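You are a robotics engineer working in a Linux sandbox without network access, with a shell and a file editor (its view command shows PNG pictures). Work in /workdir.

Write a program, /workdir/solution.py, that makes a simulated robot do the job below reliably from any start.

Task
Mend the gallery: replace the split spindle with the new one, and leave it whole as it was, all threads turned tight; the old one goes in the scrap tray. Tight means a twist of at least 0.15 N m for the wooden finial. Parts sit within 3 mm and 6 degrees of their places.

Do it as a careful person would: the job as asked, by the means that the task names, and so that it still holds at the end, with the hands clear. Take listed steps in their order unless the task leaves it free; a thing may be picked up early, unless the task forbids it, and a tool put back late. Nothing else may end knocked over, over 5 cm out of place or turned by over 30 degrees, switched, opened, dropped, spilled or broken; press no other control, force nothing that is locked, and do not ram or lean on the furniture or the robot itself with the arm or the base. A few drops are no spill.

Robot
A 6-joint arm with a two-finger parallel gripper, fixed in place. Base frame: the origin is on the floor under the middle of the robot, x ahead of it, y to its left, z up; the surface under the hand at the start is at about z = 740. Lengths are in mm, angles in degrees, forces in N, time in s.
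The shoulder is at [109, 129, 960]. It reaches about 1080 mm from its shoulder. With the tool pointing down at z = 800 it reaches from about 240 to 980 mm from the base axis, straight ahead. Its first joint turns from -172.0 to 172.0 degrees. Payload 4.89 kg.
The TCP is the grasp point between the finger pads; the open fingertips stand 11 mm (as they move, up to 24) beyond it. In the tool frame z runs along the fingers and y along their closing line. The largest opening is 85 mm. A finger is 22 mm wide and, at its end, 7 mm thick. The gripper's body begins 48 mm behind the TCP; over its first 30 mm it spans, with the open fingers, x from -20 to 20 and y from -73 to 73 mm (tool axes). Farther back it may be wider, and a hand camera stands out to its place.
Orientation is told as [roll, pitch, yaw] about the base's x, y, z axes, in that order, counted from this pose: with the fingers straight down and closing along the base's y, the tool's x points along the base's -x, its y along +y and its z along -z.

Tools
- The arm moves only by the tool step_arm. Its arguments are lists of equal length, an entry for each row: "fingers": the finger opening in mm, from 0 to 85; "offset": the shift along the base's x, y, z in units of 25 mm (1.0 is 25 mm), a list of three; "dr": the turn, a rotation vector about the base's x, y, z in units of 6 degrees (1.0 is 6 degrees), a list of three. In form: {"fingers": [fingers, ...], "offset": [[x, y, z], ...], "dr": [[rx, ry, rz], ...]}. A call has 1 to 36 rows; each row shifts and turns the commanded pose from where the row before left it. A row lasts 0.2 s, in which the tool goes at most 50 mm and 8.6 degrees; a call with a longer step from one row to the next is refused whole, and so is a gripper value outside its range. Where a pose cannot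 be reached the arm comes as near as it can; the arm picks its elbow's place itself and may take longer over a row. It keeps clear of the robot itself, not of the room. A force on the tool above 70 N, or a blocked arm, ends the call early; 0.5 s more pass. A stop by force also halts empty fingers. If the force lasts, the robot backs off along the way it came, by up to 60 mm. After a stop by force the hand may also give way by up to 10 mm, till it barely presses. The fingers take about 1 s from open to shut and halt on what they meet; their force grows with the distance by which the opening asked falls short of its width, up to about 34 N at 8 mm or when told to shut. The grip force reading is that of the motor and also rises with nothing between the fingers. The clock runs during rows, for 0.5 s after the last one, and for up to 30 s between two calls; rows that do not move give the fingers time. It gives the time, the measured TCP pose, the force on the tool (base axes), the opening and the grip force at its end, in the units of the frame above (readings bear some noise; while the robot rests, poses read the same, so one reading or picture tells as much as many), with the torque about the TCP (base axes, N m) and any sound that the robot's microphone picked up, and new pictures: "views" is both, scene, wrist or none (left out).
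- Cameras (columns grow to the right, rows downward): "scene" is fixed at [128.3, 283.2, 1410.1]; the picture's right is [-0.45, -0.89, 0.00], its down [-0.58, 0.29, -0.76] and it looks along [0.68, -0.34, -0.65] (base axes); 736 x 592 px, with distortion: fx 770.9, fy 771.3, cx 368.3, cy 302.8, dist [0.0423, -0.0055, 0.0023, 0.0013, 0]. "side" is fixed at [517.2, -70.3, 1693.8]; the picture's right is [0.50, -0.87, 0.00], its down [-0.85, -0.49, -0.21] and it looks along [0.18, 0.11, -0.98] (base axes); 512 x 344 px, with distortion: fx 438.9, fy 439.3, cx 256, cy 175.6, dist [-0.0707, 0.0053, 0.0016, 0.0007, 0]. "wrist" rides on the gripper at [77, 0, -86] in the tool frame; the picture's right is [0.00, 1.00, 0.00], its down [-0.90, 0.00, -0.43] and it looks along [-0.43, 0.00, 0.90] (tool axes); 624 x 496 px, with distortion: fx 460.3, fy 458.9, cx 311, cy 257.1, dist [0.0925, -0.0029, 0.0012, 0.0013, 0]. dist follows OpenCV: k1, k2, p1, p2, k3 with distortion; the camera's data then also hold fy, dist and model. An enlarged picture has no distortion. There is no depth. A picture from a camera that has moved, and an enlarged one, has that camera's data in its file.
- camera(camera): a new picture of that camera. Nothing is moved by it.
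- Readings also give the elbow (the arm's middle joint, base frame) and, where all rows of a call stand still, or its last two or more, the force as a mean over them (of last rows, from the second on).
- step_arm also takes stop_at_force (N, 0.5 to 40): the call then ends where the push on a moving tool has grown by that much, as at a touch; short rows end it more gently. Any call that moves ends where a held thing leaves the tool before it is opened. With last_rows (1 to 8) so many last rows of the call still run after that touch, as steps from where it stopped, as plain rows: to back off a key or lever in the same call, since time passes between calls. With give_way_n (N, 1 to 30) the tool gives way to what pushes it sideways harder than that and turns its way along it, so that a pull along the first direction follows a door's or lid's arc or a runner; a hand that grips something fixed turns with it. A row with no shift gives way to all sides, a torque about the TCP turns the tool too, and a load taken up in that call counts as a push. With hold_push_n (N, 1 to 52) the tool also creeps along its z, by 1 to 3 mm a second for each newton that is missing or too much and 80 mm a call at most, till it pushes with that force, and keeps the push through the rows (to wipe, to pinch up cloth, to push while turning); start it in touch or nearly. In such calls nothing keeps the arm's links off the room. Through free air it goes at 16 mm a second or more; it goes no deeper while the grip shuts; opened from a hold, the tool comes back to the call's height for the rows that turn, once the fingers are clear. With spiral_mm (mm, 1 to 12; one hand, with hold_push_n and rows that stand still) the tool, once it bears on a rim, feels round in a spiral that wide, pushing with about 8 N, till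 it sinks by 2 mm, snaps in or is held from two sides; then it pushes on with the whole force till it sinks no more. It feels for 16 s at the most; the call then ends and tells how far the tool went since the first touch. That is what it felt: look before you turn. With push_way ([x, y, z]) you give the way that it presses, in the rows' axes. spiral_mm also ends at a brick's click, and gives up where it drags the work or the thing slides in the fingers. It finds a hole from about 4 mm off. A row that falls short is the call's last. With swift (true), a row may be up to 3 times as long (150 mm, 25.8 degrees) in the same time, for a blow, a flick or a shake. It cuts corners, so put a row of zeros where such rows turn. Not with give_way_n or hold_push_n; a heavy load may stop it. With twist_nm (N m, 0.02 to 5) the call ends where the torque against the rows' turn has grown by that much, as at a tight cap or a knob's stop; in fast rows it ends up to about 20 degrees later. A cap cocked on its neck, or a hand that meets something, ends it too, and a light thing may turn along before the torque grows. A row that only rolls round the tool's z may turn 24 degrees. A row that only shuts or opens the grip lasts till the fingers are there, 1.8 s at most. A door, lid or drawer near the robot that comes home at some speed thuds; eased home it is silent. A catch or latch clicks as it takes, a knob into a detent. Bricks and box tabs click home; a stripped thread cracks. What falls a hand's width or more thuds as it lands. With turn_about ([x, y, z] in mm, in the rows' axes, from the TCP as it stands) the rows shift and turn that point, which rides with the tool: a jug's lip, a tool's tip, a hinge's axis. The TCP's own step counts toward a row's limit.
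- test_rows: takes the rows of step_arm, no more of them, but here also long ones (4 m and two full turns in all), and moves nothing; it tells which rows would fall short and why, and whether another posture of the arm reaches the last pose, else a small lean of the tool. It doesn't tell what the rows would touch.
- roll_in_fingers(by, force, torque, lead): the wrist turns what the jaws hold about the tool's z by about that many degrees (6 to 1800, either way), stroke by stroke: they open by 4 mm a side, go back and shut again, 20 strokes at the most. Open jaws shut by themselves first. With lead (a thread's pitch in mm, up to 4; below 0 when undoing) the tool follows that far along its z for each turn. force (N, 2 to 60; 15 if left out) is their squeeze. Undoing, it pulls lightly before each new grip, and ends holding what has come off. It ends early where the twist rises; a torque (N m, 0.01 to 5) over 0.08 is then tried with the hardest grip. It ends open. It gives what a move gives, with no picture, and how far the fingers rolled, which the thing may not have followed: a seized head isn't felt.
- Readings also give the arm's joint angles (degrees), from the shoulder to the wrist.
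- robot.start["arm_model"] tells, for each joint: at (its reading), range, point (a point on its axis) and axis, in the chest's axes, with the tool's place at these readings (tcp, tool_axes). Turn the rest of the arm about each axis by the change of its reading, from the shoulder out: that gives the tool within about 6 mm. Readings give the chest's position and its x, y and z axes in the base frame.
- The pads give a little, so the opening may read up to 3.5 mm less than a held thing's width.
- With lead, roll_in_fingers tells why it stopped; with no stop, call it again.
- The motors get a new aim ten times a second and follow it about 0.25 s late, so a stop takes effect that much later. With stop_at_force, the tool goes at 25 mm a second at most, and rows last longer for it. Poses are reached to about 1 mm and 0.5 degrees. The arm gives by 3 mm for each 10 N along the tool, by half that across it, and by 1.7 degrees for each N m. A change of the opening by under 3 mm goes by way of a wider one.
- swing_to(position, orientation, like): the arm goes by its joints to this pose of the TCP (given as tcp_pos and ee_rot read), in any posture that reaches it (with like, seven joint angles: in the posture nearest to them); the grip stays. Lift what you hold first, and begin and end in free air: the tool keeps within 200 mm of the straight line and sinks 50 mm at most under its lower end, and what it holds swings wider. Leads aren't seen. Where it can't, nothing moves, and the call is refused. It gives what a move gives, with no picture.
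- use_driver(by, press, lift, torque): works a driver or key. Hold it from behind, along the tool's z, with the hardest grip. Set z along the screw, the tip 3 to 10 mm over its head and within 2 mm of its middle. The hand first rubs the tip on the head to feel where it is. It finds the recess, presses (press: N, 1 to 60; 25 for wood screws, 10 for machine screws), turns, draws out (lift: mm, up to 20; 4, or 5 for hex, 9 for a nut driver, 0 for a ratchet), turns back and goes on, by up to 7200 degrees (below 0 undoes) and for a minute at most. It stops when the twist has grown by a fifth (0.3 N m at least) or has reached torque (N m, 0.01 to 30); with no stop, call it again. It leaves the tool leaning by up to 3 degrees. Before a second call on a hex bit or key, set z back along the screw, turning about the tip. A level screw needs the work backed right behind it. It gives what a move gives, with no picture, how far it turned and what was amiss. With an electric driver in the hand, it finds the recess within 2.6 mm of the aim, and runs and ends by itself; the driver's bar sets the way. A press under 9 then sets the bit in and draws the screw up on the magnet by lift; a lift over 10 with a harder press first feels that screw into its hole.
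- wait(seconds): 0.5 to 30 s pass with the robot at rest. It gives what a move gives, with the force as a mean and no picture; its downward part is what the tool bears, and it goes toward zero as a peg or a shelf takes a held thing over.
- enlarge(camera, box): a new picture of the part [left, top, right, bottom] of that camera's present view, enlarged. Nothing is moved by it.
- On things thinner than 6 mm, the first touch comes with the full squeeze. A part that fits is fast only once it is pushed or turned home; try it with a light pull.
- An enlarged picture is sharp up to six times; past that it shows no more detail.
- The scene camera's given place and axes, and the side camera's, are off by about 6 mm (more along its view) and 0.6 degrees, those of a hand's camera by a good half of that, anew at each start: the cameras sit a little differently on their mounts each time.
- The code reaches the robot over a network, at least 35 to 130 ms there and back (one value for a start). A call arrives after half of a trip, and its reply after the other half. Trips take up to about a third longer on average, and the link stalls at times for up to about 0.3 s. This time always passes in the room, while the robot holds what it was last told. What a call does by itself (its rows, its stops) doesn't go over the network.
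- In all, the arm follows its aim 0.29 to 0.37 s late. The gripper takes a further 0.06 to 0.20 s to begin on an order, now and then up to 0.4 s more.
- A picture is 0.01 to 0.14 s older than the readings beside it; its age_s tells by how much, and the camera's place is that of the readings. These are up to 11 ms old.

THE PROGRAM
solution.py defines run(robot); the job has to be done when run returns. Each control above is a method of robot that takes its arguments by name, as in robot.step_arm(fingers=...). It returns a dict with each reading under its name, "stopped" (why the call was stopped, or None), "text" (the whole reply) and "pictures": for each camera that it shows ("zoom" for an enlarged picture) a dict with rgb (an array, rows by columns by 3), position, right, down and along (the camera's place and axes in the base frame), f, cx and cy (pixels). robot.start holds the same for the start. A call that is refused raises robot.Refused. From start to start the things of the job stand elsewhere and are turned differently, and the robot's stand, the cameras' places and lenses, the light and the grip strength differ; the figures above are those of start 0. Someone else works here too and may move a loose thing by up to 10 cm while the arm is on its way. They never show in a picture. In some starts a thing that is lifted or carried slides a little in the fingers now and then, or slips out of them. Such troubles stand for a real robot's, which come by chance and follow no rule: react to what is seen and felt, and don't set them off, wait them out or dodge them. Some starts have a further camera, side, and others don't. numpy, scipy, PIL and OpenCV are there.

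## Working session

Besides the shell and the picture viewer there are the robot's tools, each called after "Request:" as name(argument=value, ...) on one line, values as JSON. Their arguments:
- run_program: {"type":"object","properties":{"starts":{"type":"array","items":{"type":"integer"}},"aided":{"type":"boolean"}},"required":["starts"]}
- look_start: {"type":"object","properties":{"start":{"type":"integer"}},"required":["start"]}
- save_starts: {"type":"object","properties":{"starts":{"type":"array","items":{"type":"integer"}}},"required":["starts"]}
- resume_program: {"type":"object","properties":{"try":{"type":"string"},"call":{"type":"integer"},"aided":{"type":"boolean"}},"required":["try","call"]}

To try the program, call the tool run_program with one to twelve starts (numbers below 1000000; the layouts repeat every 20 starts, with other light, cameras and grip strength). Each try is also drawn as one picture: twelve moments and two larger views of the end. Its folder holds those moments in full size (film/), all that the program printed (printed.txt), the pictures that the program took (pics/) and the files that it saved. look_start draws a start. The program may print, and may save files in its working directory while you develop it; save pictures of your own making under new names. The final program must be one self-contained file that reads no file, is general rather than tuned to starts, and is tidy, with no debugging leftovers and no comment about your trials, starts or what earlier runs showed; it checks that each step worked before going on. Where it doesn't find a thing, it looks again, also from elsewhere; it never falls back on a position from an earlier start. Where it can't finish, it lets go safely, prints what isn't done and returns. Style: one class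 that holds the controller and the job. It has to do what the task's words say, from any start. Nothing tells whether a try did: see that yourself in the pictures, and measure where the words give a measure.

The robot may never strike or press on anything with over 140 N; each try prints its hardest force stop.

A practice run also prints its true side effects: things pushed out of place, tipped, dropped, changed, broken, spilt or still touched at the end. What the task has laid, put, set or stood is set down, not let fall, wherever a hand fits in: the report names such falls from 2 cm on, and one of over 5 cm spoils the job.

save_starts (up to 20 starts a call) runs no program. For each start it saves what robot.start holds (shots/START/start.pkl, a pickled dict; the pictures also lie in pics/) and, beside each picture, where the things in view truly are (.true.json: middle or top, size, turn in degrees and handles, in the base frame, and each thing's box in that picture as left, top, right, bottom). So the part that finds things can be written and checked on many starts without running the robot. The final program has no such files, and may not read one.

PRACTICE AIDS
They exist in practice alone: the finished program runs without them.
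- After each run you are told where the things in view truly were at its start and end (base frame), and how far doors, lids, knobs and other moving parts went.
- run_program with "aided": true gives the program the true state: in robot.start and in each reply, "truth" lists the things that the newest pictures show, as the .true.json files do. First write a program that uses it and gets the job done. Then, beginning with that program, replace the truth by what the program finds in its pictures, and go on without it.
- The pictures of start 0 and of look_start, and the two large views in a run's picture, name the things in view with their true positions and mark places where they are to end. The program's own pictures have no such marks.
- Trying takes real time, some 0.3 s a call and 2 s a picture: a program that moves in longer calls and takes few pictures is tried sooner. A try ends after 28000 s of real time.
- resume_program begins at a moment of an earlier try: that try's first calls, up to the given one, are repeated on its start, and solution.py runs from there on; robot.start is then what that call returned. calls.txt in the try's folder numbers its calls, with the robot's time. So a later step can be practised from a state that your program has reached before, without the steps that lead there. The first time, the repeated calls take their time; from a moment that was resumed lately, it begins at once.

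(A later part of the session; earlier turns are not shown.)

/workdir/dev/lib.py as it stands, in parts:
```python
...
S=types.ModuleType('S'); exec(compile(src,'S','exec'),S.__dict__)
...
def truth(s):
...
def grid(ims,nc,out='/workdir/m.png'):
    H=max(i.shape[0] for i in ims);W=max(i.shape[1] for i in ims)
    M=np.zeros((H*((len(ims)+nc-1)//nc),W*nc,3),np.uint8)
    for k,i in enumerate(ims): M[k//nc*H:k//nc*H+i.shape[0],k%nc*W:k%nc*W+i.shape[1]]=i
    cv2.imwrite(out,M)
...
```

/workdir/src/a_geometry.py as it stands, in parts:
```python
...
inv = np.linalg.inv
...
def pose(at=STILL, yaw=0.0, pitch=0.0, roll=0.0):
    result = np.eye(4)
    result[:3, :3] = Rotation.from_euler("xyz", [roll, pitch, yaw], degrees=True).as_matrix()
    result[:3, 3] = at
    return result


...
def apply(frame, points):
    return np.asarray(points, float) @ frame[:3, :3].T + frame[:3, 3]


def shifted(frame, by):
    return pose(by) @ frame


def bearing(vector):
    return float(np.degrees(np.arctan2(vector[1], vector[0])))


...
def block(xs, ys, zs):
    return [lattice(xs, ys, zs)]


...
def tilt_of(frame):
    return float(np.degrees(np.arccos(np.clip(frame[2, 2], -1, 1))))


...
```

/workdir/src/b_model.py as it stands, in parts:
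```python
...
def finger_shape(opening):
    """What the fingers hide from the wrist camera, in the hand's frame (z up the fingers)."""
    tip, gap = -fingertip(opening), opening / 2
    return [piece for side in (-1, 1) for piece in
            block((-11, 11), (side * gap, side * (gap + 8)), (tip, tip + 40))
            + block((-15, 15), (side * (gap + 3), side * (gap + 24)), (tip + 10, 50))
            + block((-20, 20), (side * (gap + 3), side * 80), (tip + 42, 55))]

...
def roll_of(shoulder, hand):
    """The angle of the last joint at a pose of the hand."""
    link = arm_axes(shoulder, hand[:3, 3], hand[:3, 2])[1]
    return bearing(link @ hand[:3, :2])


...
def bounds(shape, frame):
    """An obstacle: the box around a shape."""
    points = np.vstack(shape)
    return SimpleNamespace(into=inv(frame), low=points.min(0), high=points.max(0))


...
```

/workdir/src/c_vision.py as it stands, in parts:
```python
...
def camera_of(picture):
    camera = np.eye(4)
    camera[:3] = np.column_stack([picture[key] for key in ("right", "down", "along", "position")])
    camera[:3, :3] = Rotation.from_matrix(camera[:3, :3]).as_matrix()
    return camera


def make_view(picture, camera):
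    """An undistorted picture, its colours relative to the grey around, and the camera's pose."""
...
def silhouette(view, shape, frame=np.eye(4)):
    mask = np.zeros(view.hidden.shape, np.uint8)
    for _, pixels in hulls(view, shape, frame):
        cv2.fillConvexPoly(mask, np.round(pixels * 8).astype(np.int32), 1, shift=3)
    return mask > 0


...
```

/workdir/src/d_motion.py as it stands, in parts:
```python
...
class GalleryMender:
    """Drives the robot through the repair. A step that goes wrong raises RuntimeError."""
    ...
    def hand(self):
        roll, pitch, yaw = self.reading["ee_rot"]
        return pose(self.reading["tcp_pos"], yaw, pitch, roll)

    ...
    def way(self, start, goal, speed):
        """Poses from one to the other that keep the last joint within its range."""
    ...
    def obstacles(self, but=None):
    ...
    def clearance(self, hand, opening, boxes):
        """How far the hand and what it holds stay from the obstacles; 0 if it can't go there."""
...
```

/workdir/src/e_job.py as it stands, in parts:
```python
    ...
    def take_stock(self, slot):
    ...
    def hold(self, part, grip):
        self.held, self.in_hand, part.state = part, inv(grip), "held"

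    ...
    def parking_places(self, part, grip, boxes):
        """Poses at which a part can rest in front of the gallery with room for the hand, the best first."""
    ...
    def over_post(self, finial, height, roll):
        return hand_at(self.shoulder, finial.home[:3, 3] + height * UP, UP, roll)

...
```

```bash
cd /workdir && for s in 9 16; do echo == $s; cut -c1-230 runs/015_start$s/printed.txt | grep -v "roll \|comes_free" | head -70; done
```

```text
== 9
      fit share=0.96 moved=[-1.   4.9  0.2] turn=[0.  0.  0.4]
  measure['new spindle', '', ''] t=36.3 call=27 hand=[ 69.8  11.4 290.2] y89.8 t0.1 o=85.1 F=[-0.6 -0.5 -0.6] r=False pose=[-36.   0.  17.] y0.0 t0.0 lost cpu=0.0
  measure['new spindle', '', ''] t=36.3 call=27 hand=[ 69.8  11.4 290.2] y89.8 t0.1 o=85.1 F=[-0.6 -0.5 -0.6] r=False pose=[-36.   0.  17.] y0.0 t0.0 lost cpu=0.0
      fit share=1.00 moved=[-0.1  0.3 -0.7] turn=[0.4 0.1 0.7]
      fit share=1.00 moved=[-0.2  0.4 -0.7] turn=[0.3 0.1 0.8]
      fit share=1.00 moved=[ 0.1 -0.4 -0.1] turn=[0.  0.  0.1]
  measure['new spindle', '', ''] t=43.5 call=34 hand=[-112.4 -118.1  200.9] y89.8 t0.1 o=85.1 F=[-0.3  0.  -0.2] r=True pose=[-160.  -119.7    7. ] y1.1 t0.0 loose cpu=0.4
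 locate['new spindle', ''] t=43.5 call=34 hand=[-112.4 -118.1  200.9] y89.8 t0.1 o=85.1 F=[-0.3  0.  -0.2] r= pose=[-160.  -119.7    7. ] y1.1 t0.0 loose cpu=1.2
 find_tray[] t=47.4 call=38 hand=[  22.2 -130.2  261. ] y89.8 t0.1 o=85.1 F=[-0.1  0.5  1.1] r= [   1.5 -117.     0. ] y100.0 t0.0 cpu=0.9
survey[] t=47.4 call=38 hand=[  22.2 -130.2  261. ] y89.8 t0.1 o=85.1 F=[-0.1  0.5  1.1] r= G=[420.2 604.8 740.2] -0.03 mount=[-72.   -0.5  85.4] table=[-215.  -210.    -0.2] cpu=5.0
unscrew['left finial'] t=149.6 call=87 hand=[-108.1   -0.1  172.7] y-137.3 t0.0 o=23.8 F=[ 0.1  0.5 -0.5] r=  cpu=0.2
      held truth wooden finial [-0.3  0.2 -1.4] 0 0
 touch[24, 3] t=158.5 call=92 hand=[ -99.6 -110.5   30.2] y-179.9 t0.3 o=23.8 F=[0.3 0.3 0.1] r=True  cpu=0.0
 let_go[] t=161.4 call=94 hand=[ -99.7 -110.4   74.8] y-179.9 t0.3 o=37.2 F=[ 0.4 -0.7 -0.5] r=  cpu=0.0
park['left finial'] t=161.4 call=94 hand=[ -99.7 -110.4   74.8] y-179.9 t0.3 o=37.2 F=[ 0.4 -0.7 -0.5] r=  cpu=1.5
unscrew['right finial'] t=268.6 call=147 hand=[109.6   0.4 173.5] y-151.2 t0.3 o=23.6 F=[0.6 1.  0.1] r=  cpu=0.3
      held truth wooden finial [-1.2 -0.1 -1.8] 0 0
 touch[24, 3] t=278.4 call=152 hand=[ 379.5 -109.2   30.8] y-180.0 t0.1 o=23.6 F=[ 0.1 -0.4  0.8] r=True  cpu=0.0
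 let_go[] t=281.1 call=154 hand=[ 379.4 -108.9   75.4] y-180.0 t0.1 o=37.1 F=[ 0.2 -0.4 -0.6] r=  cpu=0.0
park['right finial'] t=281.1 call=154 hand=[ 379.4 -108.9   75.4] y-180.0 t0.1 o=37.1 F=[ 0.2 -0.4 -0.6] r=  cpu=1.6
pick['hand rail'] t=297.1 call=161 hand=[  0.3  -1.5 150.4] y0.2 t0.1 o=25.9 F=[-0.6 -0.4 -0.7] r= pose=[  0.3  -1.5 126.2] y0.2 t0.1 held cpu=0.1
      held truth gallery hand rail [-0.4  0.5  0.1] 0 0
 touch[24, 3] t=307.2 call=167 hand=[ 218.9 -110.6   24. ] y0.2 t0.1 o=25.9 F=[ 0.1  0.2 -0.1] r=True  cpu=0.0
 let_go[] t=310.4 call=169 hand=[ 220.4 -110.7   67.3] y0.2 t0.1 o=39.2 F=[ 0.6 -0.7  0.3] r=  cpu=0.0
park['hand rail'] t=310.4 call=169 hand=[ 220.4 -110.7   67.3] y0.2 t0.1 o=39.2 F=[ 0.6 -0.7  0.3] r=  cpu=0.8
 pick['split spindle'] t=323.0 call=177 hand=[-49.8  -0.9 118.9] y0.2 t44.9 o=12.7 F=[-0.5  0.3 -0.3] r= pose=[-36.   -1.1  34.8] y0.1 t0.2 held cpu=0.3
      held truth split spindle [-0.1  0.2 -0.3] 45 45
 find_tray[] t=328.8 call=180 hand=[   0.  -117.6  258.8] y89.8 t0.3 o=12.7 F=[ 0.1 -0.2 -0.6] r= [   3. -117.    0.] y100.0 t0.0 cpu=0.5
 touch[40, 3] t=339.4 call=184 hand=[ -29.7 -123.4   42.1] y-170.3 t30.0 o=12.7 F=[-1.5  0.4  0.4] r=True  cpu=0.0
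 let_go[] t=342.3 call=186 hand=[ -30.3 -122.4   86.8] y-170.3 t30.0 o=26.4 F=[-0.1 -0.5 -0.2] r=  cpu=0.0
      fit share=0.50 moved=[-2.6  2.7 -7.9] turn=[-0.1 -6.1  2.4]
  measure['split spindle', '', ''] t=349.5 call=191 hand=[  49.9 -117.7  200.8] y90.0 t0.2 o=84.8 F=[ 0.2 -0.2  0.4] r=False pose=[  46.8 -110.2    6.9] y-170.5 t75.0 loose cpu=0.3
      fit share=0.47 moved=[-1.8 -0.3  2.8] turn=[ 0.5 -1.9 -0.3]
  measure['split spindle', '', ''] t=363.1 call=205 hand=[  44.6 -115.7  198.3] y89.9 t0.1 o=84.8 F=[ 0.3 -0.4  0. ] r=False pose=[  46.8 -110.2    6.9] y-170.5 t75.0 lost cpu=0.3
      fit share=0.21 moved=[ 2.7  2.7 -6.1] turn=[-0.6  1.   0.7]
  measure['split spindle', '', ''] t=366.3 call=209 hand=[  46.2 -113.9  197.3] y89.9 t0.1 o=84.8 F=[-0.3 -0.4  0.2] r=False pose=[  46.8 -110.2    6.9] y-170.5 t75.0 lost cpu=0.3
 !locate['split spindle'] t=376.0 call=216 hand=[263.2 -24.5 289.5] y43.0 t0.2 o=84.8 F=[ 0.4  0.  -0.1] RuntimeError('the split spindle is not to be seen')
!scrap['split spindle'] t=376.0 call=216 hand=[263.2 -24.5 289.5] y43.0 t0.2 o=84.8 F=[ 0.4  0.  -0.1] RuntimeError('the split spindle is not to be seen')
lay the split spindle in the tray: the split spindle is not to be seen
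 !locate['split spindle'] t=379.9 call=218 hand=[261.7 -25.4 328. ] y43.0 t0.4 o=84.8 F=[ 0.   0.6 -1. ] RuntimeError('no free way for the hand')
!scrap['split spindle'] t=379.9 call=218 hand=[261.7 -25.4 328. ] y43.0 t0.4 o=84.8 F=[ 0.   0.6 -1. ] RuntimeError('no free way for the hand')
lay the split spindle in the tray: no free way for the hand
While backing off: a move fell short: None
 !locate['split spindle'] t=382.0 call=220 hand=[261.6 -25.3 328. ] y43.0 t0.4 o=84.8 F=[-0.6  0.2 -0.3] RuntimeError('no free way for the hand')
!scrap['split spindle'] t=382.0 call=220 hand=[261.6 -25.3 328. ] y43.0 t0.4 o=84.8 F=[-0.6  0.2 -0.3] RuntimeError('no free way for the hand')
lay the split spindle in the tray: no free way for the hand
While backing off: a move fell short: None
 !locate['split spindle'] t=384.4 call=222 hand=[261.1 -27.2 335.9] y43.0 t0.7 o=84.8 F=[ 0.7  0.1 -0.8] RuntimeError('no free way for the hand')
!scrap['split spindle'] t=384.4 call=222 hand=[261.1 -27.2 335.9] y43.0 t0.7 o=84.8 F=[ 0.7  0.1 -0.8] RuntimeError('no free way for the hand')
lay the split spindle in the tray: no free way for the hand
While backing off: a move fell short: None
 !locate['split spindle'] t=386.6 call=224 hand=[259.3 -27.1 340.7] y43.0 t0.9 o=84.8 F=[ 0.2 -0.7 -0.4] RuntimeError('no free way for the hand')
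!scrap['split spindle'] t=386.6 call=224 hand=[259.3 -27.1 340.7] y43.0 t0.9 o=84.8 F=[ 0.2 -0.7 -0.4] RuntimeError('no free way for the hand')
lay the split spindle in the tray: no free way for the hand
While backing off: a move fell short: None
Withdraw: no free way for the hand
While backing off: a move fell short: None
Withdraw: no free way for the hand
While backing off: a move fell short: None
Withdraw: no free way for the hand
While backing off: a move fell short: None
Withdraw: no free way for the hand
While backing off: a move fell short: None
Withdraw: no free way for the hand
While backing off: a move fell short: None
Not done: lay the split spindle in the tray; set the new spindle in; put the hand rail back; screw on the left finial; screw on the right finial
== 16
      fit share=0.94 moved=[-6.3  0.9  0.8] turn=[ 0.   0.  -0.1]
      fit share=0.30 moved=[-3.  -0.9  1.6] turn=[-2.  -0.9  0.3]
      fit share=0.60 moved=[-3.8  3.8  5.9] turn=[ 1.4  0.4 -2.7]
  measure['new spindle', '', ''] t=33.7 call=26 hand=[154.7  96.6 199.3] y90.0 t15.1 o=85.4 F=[ 0.1  0.8 -0.7] r=True pose=[319.6 182.6  11.1] y-164.2 t88.7 loose cpu=0.5
 locate['new spindle', ''] t=33.7 call=26 hand=[154.7  96.6 199.3] y90.0 t15.1 o=85.4 F=[ 0.1  0.8 -0.7] r= pose=[319.6 182.6  11.1] y-164.2 t88.7 loose cpu=0.7
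 find_tray[] t=37.8 call=30 hand=[132.  -91.1 259.4] y90.1 t0.3 o=85.4 F=[-0.1 -0.2  0. ] r= [140.  -91.5   0. ] y91.6 t0.0 cpu=0.9
survey[] t=37.8 call=30 hand=[132.  -91.1 259.4] y90.1 t0.3 o=85.4 F=[-0.1 -0.2  0. ] r= G=[ 605.  -270.1  740.8] -90.09 mount=[-76.2  -0.9  85.2] table=[-210.  -210.    -0.8] cpu=4.9
unscrew['left finial'] t=141.1 call=79 hand=[-109.    -1.   172.7] y-133.1 t0.4 o=23.0 F=[-0.8 -0.2 -0.4] r=  cpu=0.2
      held truth wooden finial [-0.4  0.4 -2.2] 0 0
 touch[24, 3] t=151.4 call=84 hand=[-119.1 -161.4   30.4] y89.9 t0.1 o=23.0 F=[0.9 0.6 1.6] r=True  cpu=0.0
 let_go[] t=154.4 call=86 hand=[-118.6 -160.9   75.5] y89.9 t0.1 o=36.8 F=[ 0.4 -0.1 -0.7] r=  cpu=0.0
park['left finial'] t=154.4 call=86 hand=[-118.6 -160.9   75.5] y89.9 t0.1 o=36.8 F=[ 0.4 -0.1 -0.7] r=  cpu=0.8
unscrew['right finial'] t=257.4 call=136 hand=[109.9  -0.7 173.6] y-149.5 t0.1 o=23.9 F=[ 0.3  0.  -0.6] r=  cpu=0.3
      held truth wooden finial [-0.9 -0.2 -2.4] 0 0
 touch[24, 3] t=267.4 call=141 hand=[ 20.5 -80.9  30.1] y89.7 t0.0 o=23.9 F=[ 0.1 -0.5  0.6] r=True  cpu=0.0
 let_go[] t=270.4 call=143 hand=[ 20.4 -81.2  75.5] y89.7 t0.0 o=36.9 F=[-0.2 -0.2 -0.3] r=  cpu=0.0
park['right finial'] t=270.4 call=143 hand=[ 20.4 -81.2  75.5] y89.7 t0.0 o=36.9 F=[-0.2 -0.2 -0.3] r=  cpu=0.6
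pick['hand rail'] t=283.7 call=150 hand=[  0.6   0.1 149.2] y0.1 t0.1 o=26.3 F=[ 0.6  0.2 -1.1] r= pose=[ -0.2   0.  125.9] y0.1 t0.1 held cpu=0.1
      held truth gallery hand rail [ 0.1 -0.2 -0.7] 1 0
 touch[24, 3] t=291.6 call=156 hand=[ -57.9 -119.9   36.7] y-20.0 t0.6 o=26.3 F=[-1.6  0.3  1.9] r=True  cpu=0.0
      held truth gallery hand rail [ 0.2  0.2 -0.5] 5 0
      held truth gallery hand rail [ 0.2  0.2 -0.5] 5 0
      held truth gallery hand rail [ 0.1  0.5 -1. ] 5 0
      held truth gallery hand rail [ 0.1 -0.5 -0. ] 5 0
      held truth gallery hand rail [ 0.4 -0.1 -0.6] 5 0
      held truth gallery hand rail [ 0.7 -0.5 -0.2] 5 0
      held truth gallery hand rail [-0.2 -0.  -0.8] 5 0
      held truth gallery hand rail [-0.1 -0.5 -0.4] 5 0
      held truth gallery hand rail [ 0.1 -0.3 -0.6] 5 0
      held truth gallery hand rail [-0.1 -0.3 -0.1] 5 0
      held truth gallery hand rail [ 0.1  0.1 -0.1] 5 0
      held truth gallery hand rail [-0.  -0.2 -0.9] 5 0
      held truth gallery hand rail [ 0.3 -0.5 -3.3] 5 0
      held truth gallery hand rail [ 0.1 -0.3 -3.5] 5 0
      held truth gallery hand rail [-0.1  0.4 -3.5] 5 0
      held truth gallery hand rail [ 0.4 -0.3 -3.5] 5 0
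 !find_tray[] t=333.7 call=188 hand=[-161.4   10.2  257. ] y90.2 t0.1 o=26.3 F=[ 0.7 -0.2 -0.2] RuntimeError('the scrap tray is not to be seen')
!park['hand rail'] t=333.7 call=188 hand=[-161.4   10.2  257. ] y90.2 t0.1 o=26.3 F=[ 0.7 -0.2 -0.2] RuntimeError('the scrap tray is not to be seen')
take off the hand rail: the scrap tray is not to be seen
      held truth gallery hand rail [ 0.2  0.5 -4.6] 5 0
 touch[24, 3] t=344.9 call=194 hand=[ -61.1 -120.3   40.9] y160.2 t0.6 o=26.3 F=[-0.1  0.   1. ] r=True  cpu=0.0
      held truth gallery hand rail [ 0.6  0.4 -5.9] 5 0
      held truth gallery hand rail [ 0.6  0.4 -5.9] 5 0
      held truth gallery hand rail [ 0.8 -0.2 -5.5] 5 0
      held truth gallery hand rail [ 0.8 -0.2 -5.5] 5 0
      held truth gallery hand rail [ 0.   0.5 -5.9] 5 0
      held truth gallery hand rail [ 0.6 -0.3 -6.1] 5 0
      held truth gallery hand rail [ 0.6 -0.3 -5.8] 5 0
      held truth gallery hand rail [ 0.5  0.  -6.4] 5 0
      held truth gallery hand rail [ 0.   0.3 -8.6] 5 0
      held truth gallery hand rail [ 0.7  0.1 -8.3] 5 0
      held truth gallery hand rail [ 0.4  0.2 -9.1] 5 0
      held truth gallery hand rail [ 0.3  0.  -8.8] 6 0
      held truth gallery hand rail [ 0.2 -0.4 -8.8] 6 0
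      held truth gallery hand rail [ 0.6 -0.2 -8.4] 6 0
      held truth gallery hand rail [ 0.3  0.2 -8.4] 5 0
      held truth gallery hand rail [-0.1  0.3 -8.8] 6 0
 !find_tray[] t=386.1 call=226 hand=[-161.8    8.6  260.3] y90.0 t0.1 o=26.3 F=[-0.4 -0.2 -0.4] RuntimeError('the scrap tray is not to be seen')
!park['hand rail'] t=386.1 call=226 hand=[-161.8    8.6  260.3] y90.0 t0.1 o=26.3 F=[-0.4 -0.2 -0.4] RuntimeError('the scrap tray is not to be seen')
take off the hand rail: the scrap tray is not to be seen
      held truth gallery hand rail [ 0.5  0.7 -9.5] 5 0
 touch[24, 3] t=397.6 call=232 hand=[ -61.9 -120.2   44.6] y160.0 t0.2 o=26.3 F=[0.1 0.  0.6] r=True  cpu=0.0
      held truth gallery hand rail [  0.1  -0.  -10.6] 6 0
      held truth gallery hand rail [  0.1  -0.  -10.6] 6 0
      held truth gallery hand rail [  0.2  -0.3 -11. ] 6 0
      held truth gallery hand rail [  0.2  -0.3 -11. ] 6 0
      held truth gallery hand rail [  0.5  -0.4 -14.2] 6 0
      STOP step_arm stopped in row 5: the held thing left the tool; the commanded pose is now the measured one
 !find_tray[] t=411.1 call=243 hand=[ 194.6 -113.6  258.2] y89.7 t0.1 o=0.1 F=[-0.2 -0.9 -0.7] RuntimeError('the hand rail slipped from the fingers')
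!park['hand rail'] t=411.1 call=243 hand=[ 194.6 -113.6  258.2] y89.7 t0.1 o=0.1 F=[-0.2 -0.9 -0.7] RuntimeError('the hand rail slipped from the fingers')
```

View /workdir/start0/pics/000_scene.png

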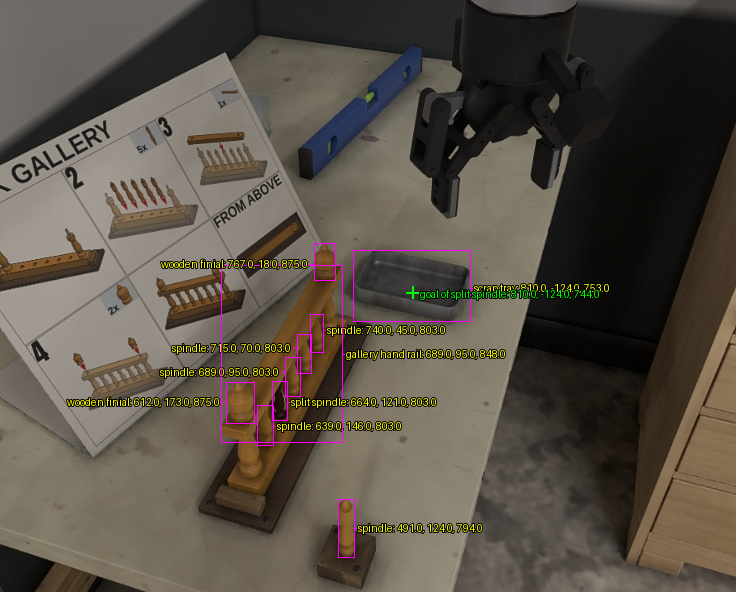

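```bash
cd /workdir && cat dev/mont.py; python dev/mont.py m.png 3 runs/015_start9/v180.png runs/015_start9/v189.png runs/015_start9/v191.png runs/015_start9/v194.png runs/015_start9/v165.png runs/015_start9/v150.png
```

```text
import sys
from PIL import Image
out=sys.argv[1]; nc=int(sys.argv[2]); ims=[Image.open(f).convert('RGB') for f in sys.argv[3:]]
W=max(i.width for i in ims);H=max(i.height for i in ims)
M=Image.new('RGB',(W*nc,H*((len(ims)+nc-1)//nc)))
for i,im in enumerate(ims): M.paste(im,((i%nc)*W,(i//nc)*H))
M.save(out)
```

View /workdir/m.png

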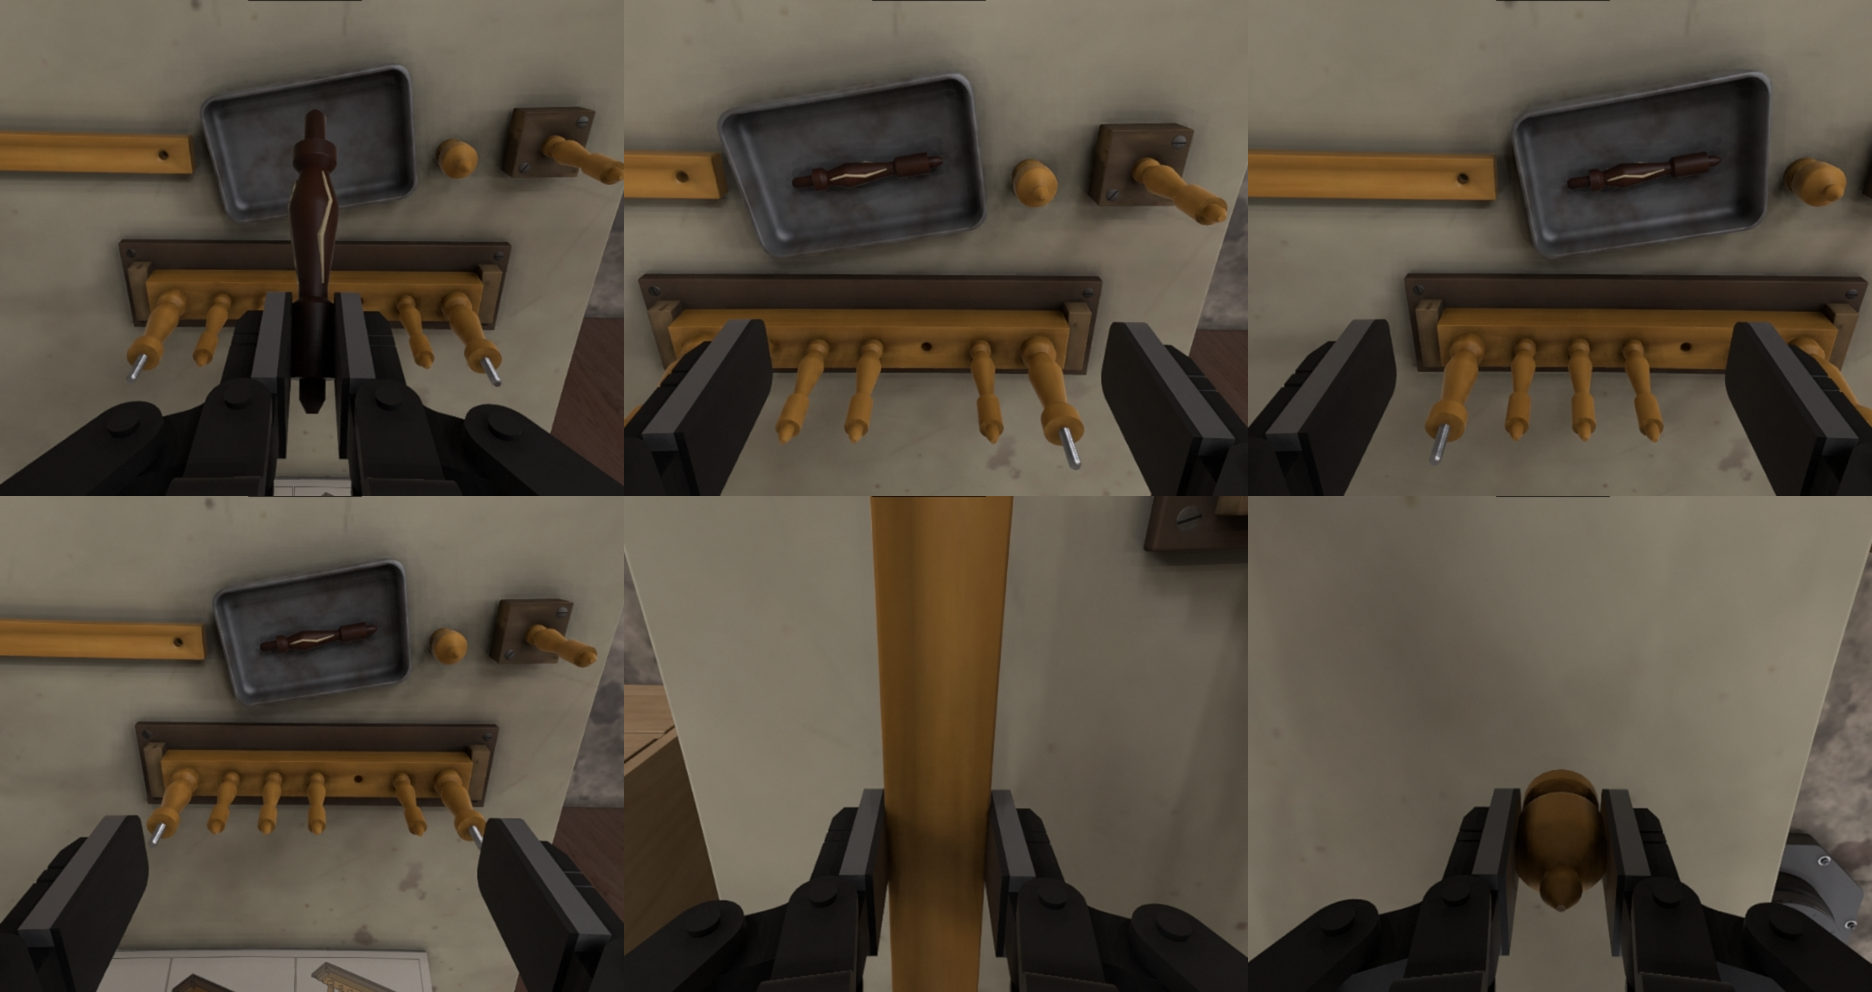

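```bash
cd /workdir && cat >> dev/lib.py <<'EOF'
def load(run,n):
    """view, state, truth of picture n of a debug run"""
    f=f'/workdir/runs/{run}/v{n:03d}'
    p,cam,st,tr=pickle.load(open(f+'.pkl','rb')); p=dict(p,rgb=cv2.imread(f+'.png')[:,:,::-1].copy())
    r=st['reading']; a,b,c=r['ee_rot']; hand=S.pose(r['tcp_pos'],c,b,a)
    if cam=='wrist':
        v=S.make_view(p,hand@st['mount']); v.hidden|=S.silhouette(v,S.finger_shape(r['opening']),hand)
    else: v=S.make_view(p,S.camera_of(p))
    v.hand=hand; v.cam=cam
    return v,st,tr
def heat(a,lo,hi):
    return cv2.applyColorMap(np.clip((a-lo)/(hi-lo)*255,0,255).astype(np.uint8),cv2.COLORMAP_TURBO)
EOF
cat > dev/t5.py <<'EOF'
from lib import *
ims=[]
for run,n in (('015_start9',189),('015_start9',180),('015_start0',13),('015_start16',13)):
    v,st,tr=load(run,n)
    ims+=[heat(v.warm,-0.3,1.7),heat(v.red,-0.2,0.8),heat(v.light,-2.5,0.5)]
v,st,tr=load('015_start9',189)
for t in tr: print(t)
print(v.rgb[165:190:2,200],v.warm[165:190:2,200],v.red[165:190:2,200],v.chroma[165:190:2,200])
grid(ims,3)
EOF
python dev/t5.py
```

```text
{'name': 'spindle', 'centre': [348.0, 605.0, 803.0], 'size': [14.0, 14.0, 92.0], 'yaw': 0.0, 'tilt': 0, 'foot_top_z': [757.0, 849.0]}
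{'name': 'spindle', 'centre': [260.0, 485.0, 794.0], 'size': [14.0, 14.0, 92.0], 'yaw': 0.0, 'tilt': 0, 'foot_top_z': [748.0, 840.0]}
{'name': 'spindle', 'centre': [420.0, 605.0, 803.0], 'size': [14.0, 14.0, 92.0], 'yaw': 0.0, 'tilt': 0, 'foot_top_z': [757.0, 849.0]}
{'name': 'spindle', 'centre': [456.0, 605.0, 803.0], 'size': [14.0, 14.0, 92.0], 'yaw': 0.0, 'tilt': 0, 'foot_top_z': [757.0, 849.0]}
{'name': 'spindle', 'centre': [492.0, 605.0, 803.0], 'size': [14.0, 14.0, 92.0], 'yaw': 0.0, 'tilt': 0, 'foot_top_z': [757.0, 849.0]}
{'name': 'gallery hand rail', 'centre': [639.0, 494.0, 747.0], 'size': [260.0, 26.0, 14.0], 'yaw': 0.0, 'tilt': 0, 'foot_top_z': [740.0, 754.0]}
{'name': 'wooden finial', 'centre': [320.0, 494.0, 760.0], 'size': [24.0, 24.0, 41.0], 'yaw': 120.0, 'tilt': 0, 'foot_top_z': [740.0, 781.0]}
{'name': 'wooden finial', 'centre': [800.0, 495.0, 760.0], 'size': [24.0, 24.0, 41.0], 'yaw': 148.0, 'tilt': 0, 'foot_top_z': [740.0, 781.0]}
{'name': 'split spindle', 'centre': [420.0, 490.0, 751.0], 'size': [14.0, 14.0, 92.0], 'yaw': -79.0, 'tilt': 91, 'foot_top_z': [741.0, 761.0]}
{'name': 'scrap tray', 'top': [423.0, 487.0, 744.0], 'size': [80.0, 130.0], 'yaw': 100.0}
{'name': 'scrap tray', 'centre': [423.0, 487.0, 753.0], 'size': [90.0, 140.0, 26.0], 'yaw': 100.0, 'tilt': 0, 'foot_top_z': [740.0, 766.0]}
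[[40.6  39.65 40.95]
 [39.49 37.55 37.59]
 [33.86 26.47 25.03]
 [30.84 17.88 13.69]
 [37.44 21.26 16.73]
 [47.66 32.36 28.49]
 [56.96 43.01 39.94]
 [57.89 43.93 41.59]
 [52.52 37.6  34.02]
 [44.15 26.83 22.18]
 [39.16 21.33 15.36]
 [34.93 18.58 12.6 ]
 [31.72 19.61 14.77]] [-0.21 -0.16  0.05  0.44  0.46  0.25  0.11  0.09  0.18  0.39  0.57  0.61  0.41] [-0.05 -0.02  0.14  0.38  0.41  0.27  0.19  0.18  0.23  0.37  0.45  0.46  0.33] [-9.74 -6.72  3.09 14.02 16.88 12.64  7.87  6.77 10.7  16.88 20.28 19.44 13.56]
```

View /workdir/m.png

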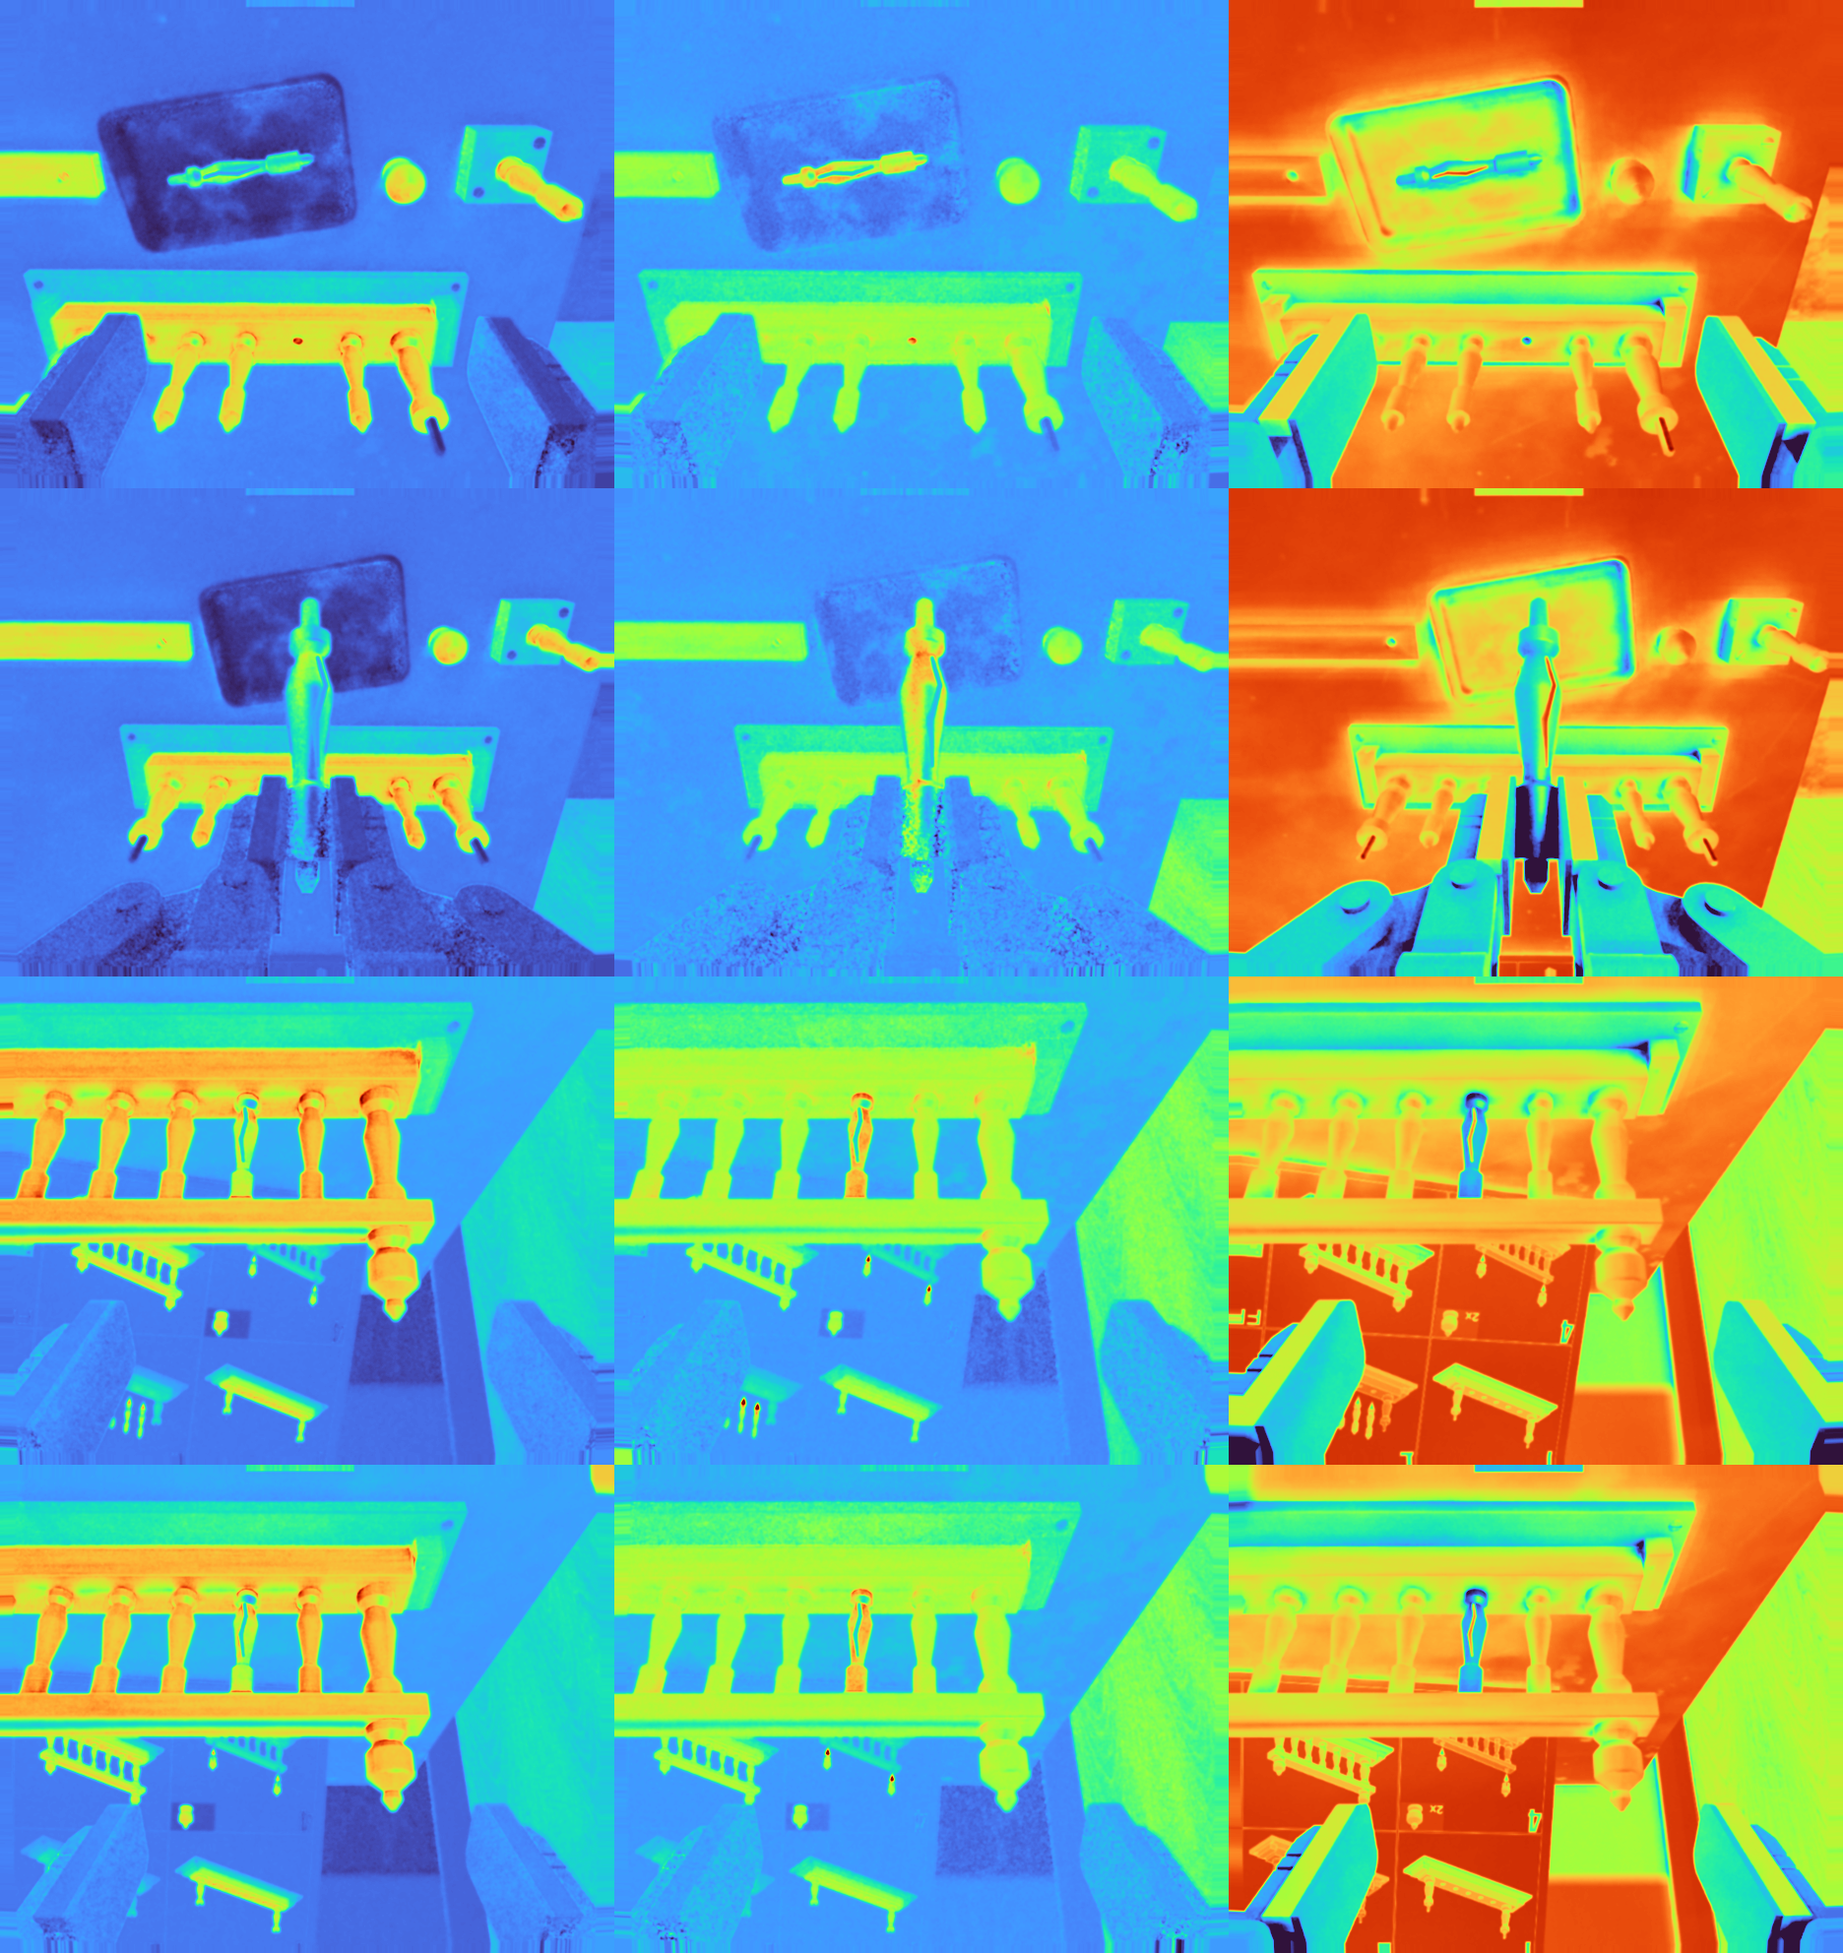

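```bash
cd /workdir && cat >> dev/lib.py <<'EOF'
def mender(st):
    m=S.GalleryMender.__new__(S.GalleryMender); m.__dict__.update(st)
    if m.gallery is not None and st['parts']:
        keep=(m.fixtures,); m.take_stock(-36); m.fixtures=keep[0]
        for p,d in zip(m.parts,st['parts']): p.pose,p.state=d['pose'],d['state']
        m.held=next((p for p in m.parts if p.name==st['held']),None)
    return m
def loc(m,T):
    L=S.inv(m.gallery)@T
    return f"{L[:3,3].round(1)} y{S.bearing(L[:,0]):.1f} t{S.tilt_of(L):.1f}"
EOF
cat > dev/t6.py <<'EOF'
from lib import *
v,st,tr=load('015_start6',64); m=mender(st)
m.tray=m.gallery@S.pose((240,-70,0))
f=m.finials[0]; m.hold(f,S.pose((0,0,29))); m.aim=m.over_post(f,57,-167); m.fingers=0; m.reading=dict(m.reading,opening=23.6)
grip=S.inv(m.in_hand)
fr=next(m.parking_places(f,grip,m.obstacles())); print(loc(m,fr))
goal=S.shifted(fr@grip,70*S.UP)
print(S.roll_of(m.shoulder,goal),S.roll_of(m.shoulder,m.aim))
for h in (172,200,250):
    a,b=(S.shifted(x,(740+h-x[2,3])*S.UP) for x in (m.aim,goal))
    print(h,[(round(m.clearance(x,23.6,m.obstacles())),round(m.clearance(x,23.6,m.behind))) for x in [a]+m.way(a,b,15)])
EOF
python dev/t6.py
```

```text
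[-100. -110.    0.] y180.0 t0.0
-128.83697174061183 -167.0
172 [(20, 69), (20, 87), (22, 105), (30, 122), (39, 134), (50, 147), (60, 160), (59, 173), (59, 186)]
200 [(48, 81), (48, 99), (49, 117), (53, 134), (61, 146), (70, 159), (79, 172), (82, 185), (82, 198)]
250 [(98, 104), (98, 121), (98, 139), (100, 156), (105, 168), (111, 181), (119, 194), (127, 207), (128, 220)]
```

```bash
cd /workdir && cat >> dev/t6.py <<'EOF'
boxes=m.obstacles()
held,m.held=m.held,None
kept=next(m.parking_places(m.rail,S.pose((0,0,24)),m.obstacles(but=m.rail)),None); m.held=held
print('kept',loc(m,kept))
boxes.append(S.bounds(S.block((-130,130),(-32,32),(0,14)),kept))
fr=next(m.parking_places(f,grip,boxes)); print(loc(m,fr))
goal=S.shifted(fr@grip,70*S.UP)
print(S.roll_of(m.shoulder,goal),S.roll_of(m.shoulder,m.aim))
for h in (172,200,250):
    a,b=(S.shifted(x,(740+h-x[2,3])*S.UP) for x in (m.aim,goal))
    print(h,[(round(m.clearance(x,23.6,m.obstacles())),round(m.clearance(x,23.6,m.behind))) for x in [a]+m.way(a,b,15)])
print(m.shoulder, st['reading']['joint angles'])
print(S.apply(S.inv(m.gallery),m.shoulder))
EOF
python dev/t6.py; python - <<'EOF'
import pickle,sys
sys.path.insert(0,'/workdir/dev')
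from lib import *
for s in range(20):
    d=pickle.load(open(f'/workdir/shots/{s}/start.pkl','rb'))
    G,T=truth(s)
    sh=np.array(d['chest position'])+np.array(d['arm_model']['point'][0])@np.array(d['chest axes'])
    print(s,'G',G[:2,3].round(),round(S.bearing(G[:,0])),'shoulder in G',S.apply(S.inv(G),sh).round(),'tray',S.apply(S.inv(G),T[:3,3]).round(),round(S.bearing((S.inv(G)@T)[:,0])), list(d['pictures']))
EOF
```

```text
[-100. -110.    0.] y180.0 t0.0
-128.83697174061183 -167.0
172 [(20, 69), (20, 87), (22, 105), (30, 122), (39, 134), (50, 147), (60, 160), (59, 173), (59, 186)]
200 [(48, 81), (48, 99), (49, 117), (53, 134), (61, 146), (70, 159), (79, 172), (82, 185), (82, 198)]
250 [(98, 104), (98, 121), (98, 139), (100, 156), (105, 168), (111, 181), (119, 194), (127, 207), (128, 220)]
kept [  20. -110.    0.] y0.0 t0.0
[ 310. -160.    0.] y135.0 t0.0
-106.2791781961298 -167.0
172 [(20, 69), (20, 77), (22, 85), (28, 93), (28, 101), (28, 109), (28, 114), (30, 118), (32, 123), (35, 128), (39, 133), (43, 138), (40, 143), (35, 149), (36, 154), (42, 159), (46, 163), (50, 167), (55, 172), (64, 176), (76, 181), (89, 185), (104, 190), (117, 195), (117, 200), (117, 205), (117, 210), (117, 215), (117, 220), (0, 0), (0, 0)]
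200 [(48, 81), (48, 89), (49, 97), (54, 105), (56, 113), (56, 121), (56, 126), (57, 131), (58, 135), (60, 140), (62, 145), (58, 151), (51, 156), (47, 161), (49, 166), (53, 171), (56, 175), (61, 180), (66, 184), (75, 189), (86, 193), (99, 198), (112, 202), (127, 207), (141, 212), (145, 217), (145, 222), (145, 227), (0, 0), (0, 0), (0, 0)]
250 [(98, 104), (98, 111), (98, 119), (101, 127), (105, 135), (106, 143), (106, 148), (107, 152), (107, 157), (101, 162), (92, 167), (85, 172), (81, 178), (80, 183), (82, 188), (86, 193), (89, 197), (92, 201), (96, 206), (103, 210), (111, 215), (120, 220), (131, 224), (143, 229), (155, 234), (168, 239), (0, 0), (0, 0), (0, 0), (0, 0), (0, 0)]
[ 60.1   -0.22 960.2 ] [34.8, 56.2, 0.0, 26.7, 82.7, 90.0, -9.3]
[-407.97 -706.22  219.9 ]
0 G [689.  95.] -45 shoulder in G [-378. -513.  220.] tray [240. -70.   0.] 0 ['scene', 'wrist', 'side']
1 G [270. 655.] 0 shoulder in G [-210. -655.  220.] tray [150. -86.   0.] -86 ['scene', 'wrist', 'side']
2 G [370. 605.] 0 shoulder in G [-310. -605.  220.] tray [ -79. -134.    0.] 5 ['scene', 'wrist', 'side']
3 G [689.  25.] -45 shoulder in G [-428. -463.  220.] tray [206. -11.   0.] 174 ['scene', 'wrist', 'side']
4 G [420. 505.] 0 shoulder in G [-360. -505.  220.] tray [240. -70.   0.] 0 ['scene', 'wrist', 'side']
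5 G [370. 705.] 0 shoulder in G [-310. -705.  220.] tray [240. -70.   0.] 0 ['scene', 'wrist', 'side']
6 G [470. 705.] 0 shoulder in G [-410. -705.  220.] tray [240. -70.   0.] 0 ['scene', 'wrist', 'side']
7 G [ 655. -320.] -90 shoulder in G [-320. -595.  220.] tray [240. -70.   0.] 0 ['scene', 'wrist', 'side']
8 G [760. 166.] -45 shoulder in G [-378. -613.  220.] tray [240. -70.   0.] 0 ['scene', 'wrist', 'side']
9 G [420. 605.] 0 shoulder in G [-360. -605.  220.] tray [   2. -118.    0.] 100 ['scene', 'wrist', 'side']
10 G [ 655. -320.] -90 shoulder in G [-320. -595.  220.] tray [240. -70.   0.] 0 ['scene', 'wrist', 'side']
11 G [320. 555.] 0 shoulder in G [-260. -555.  220.] tray [240. -70.   0.] 0 ['scene', 'wrist', 'side']
12 G [ 505. -420.] -90 shoulder in G [-420. -445.  220.] tray [  57. -112.    0.] 76 ['scene', 'wrist', 'side']
13 G [370. 655.] 0 shoulder in G [-310. -655.  220.] tray [240. -70.   0.] 0 ['scene', 'wrist', 'side']
14 G [760. 166.] -45 shoulder in G [-378. -613.  220.] tray [240. -70.   0.] 0 ['scene', 'wrist', 'side']
15 G [ 308. -689.] -135 shoulder in G [-312. -663.  220.] tray [241. -70.   0.] 0 ['scene', 'wrist', 'side']
16 G [ 605. -270.] -90 shoulder in G [-270. -545.  220.] tray [139. -96.   0.] 93 ['scene', 'wrist', 'side']
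17 G [320. 605.] 0 shoulder in G [-260. -605.  220.] tray [ -32. -157.    0.] -83 ['scene', 'wrist', 'side']
18 G [370. 655.] 0 shoulder in G [-310. -655.  220.] tray [240. -70.   0.] 0 ['scene', 'wrist', 'side']
19 G [470. 605.] 0 shoulder in G [-410. -605.  220.] tray [240. -70.   0.] 0 ['scene', 'wrist', 'side']
```

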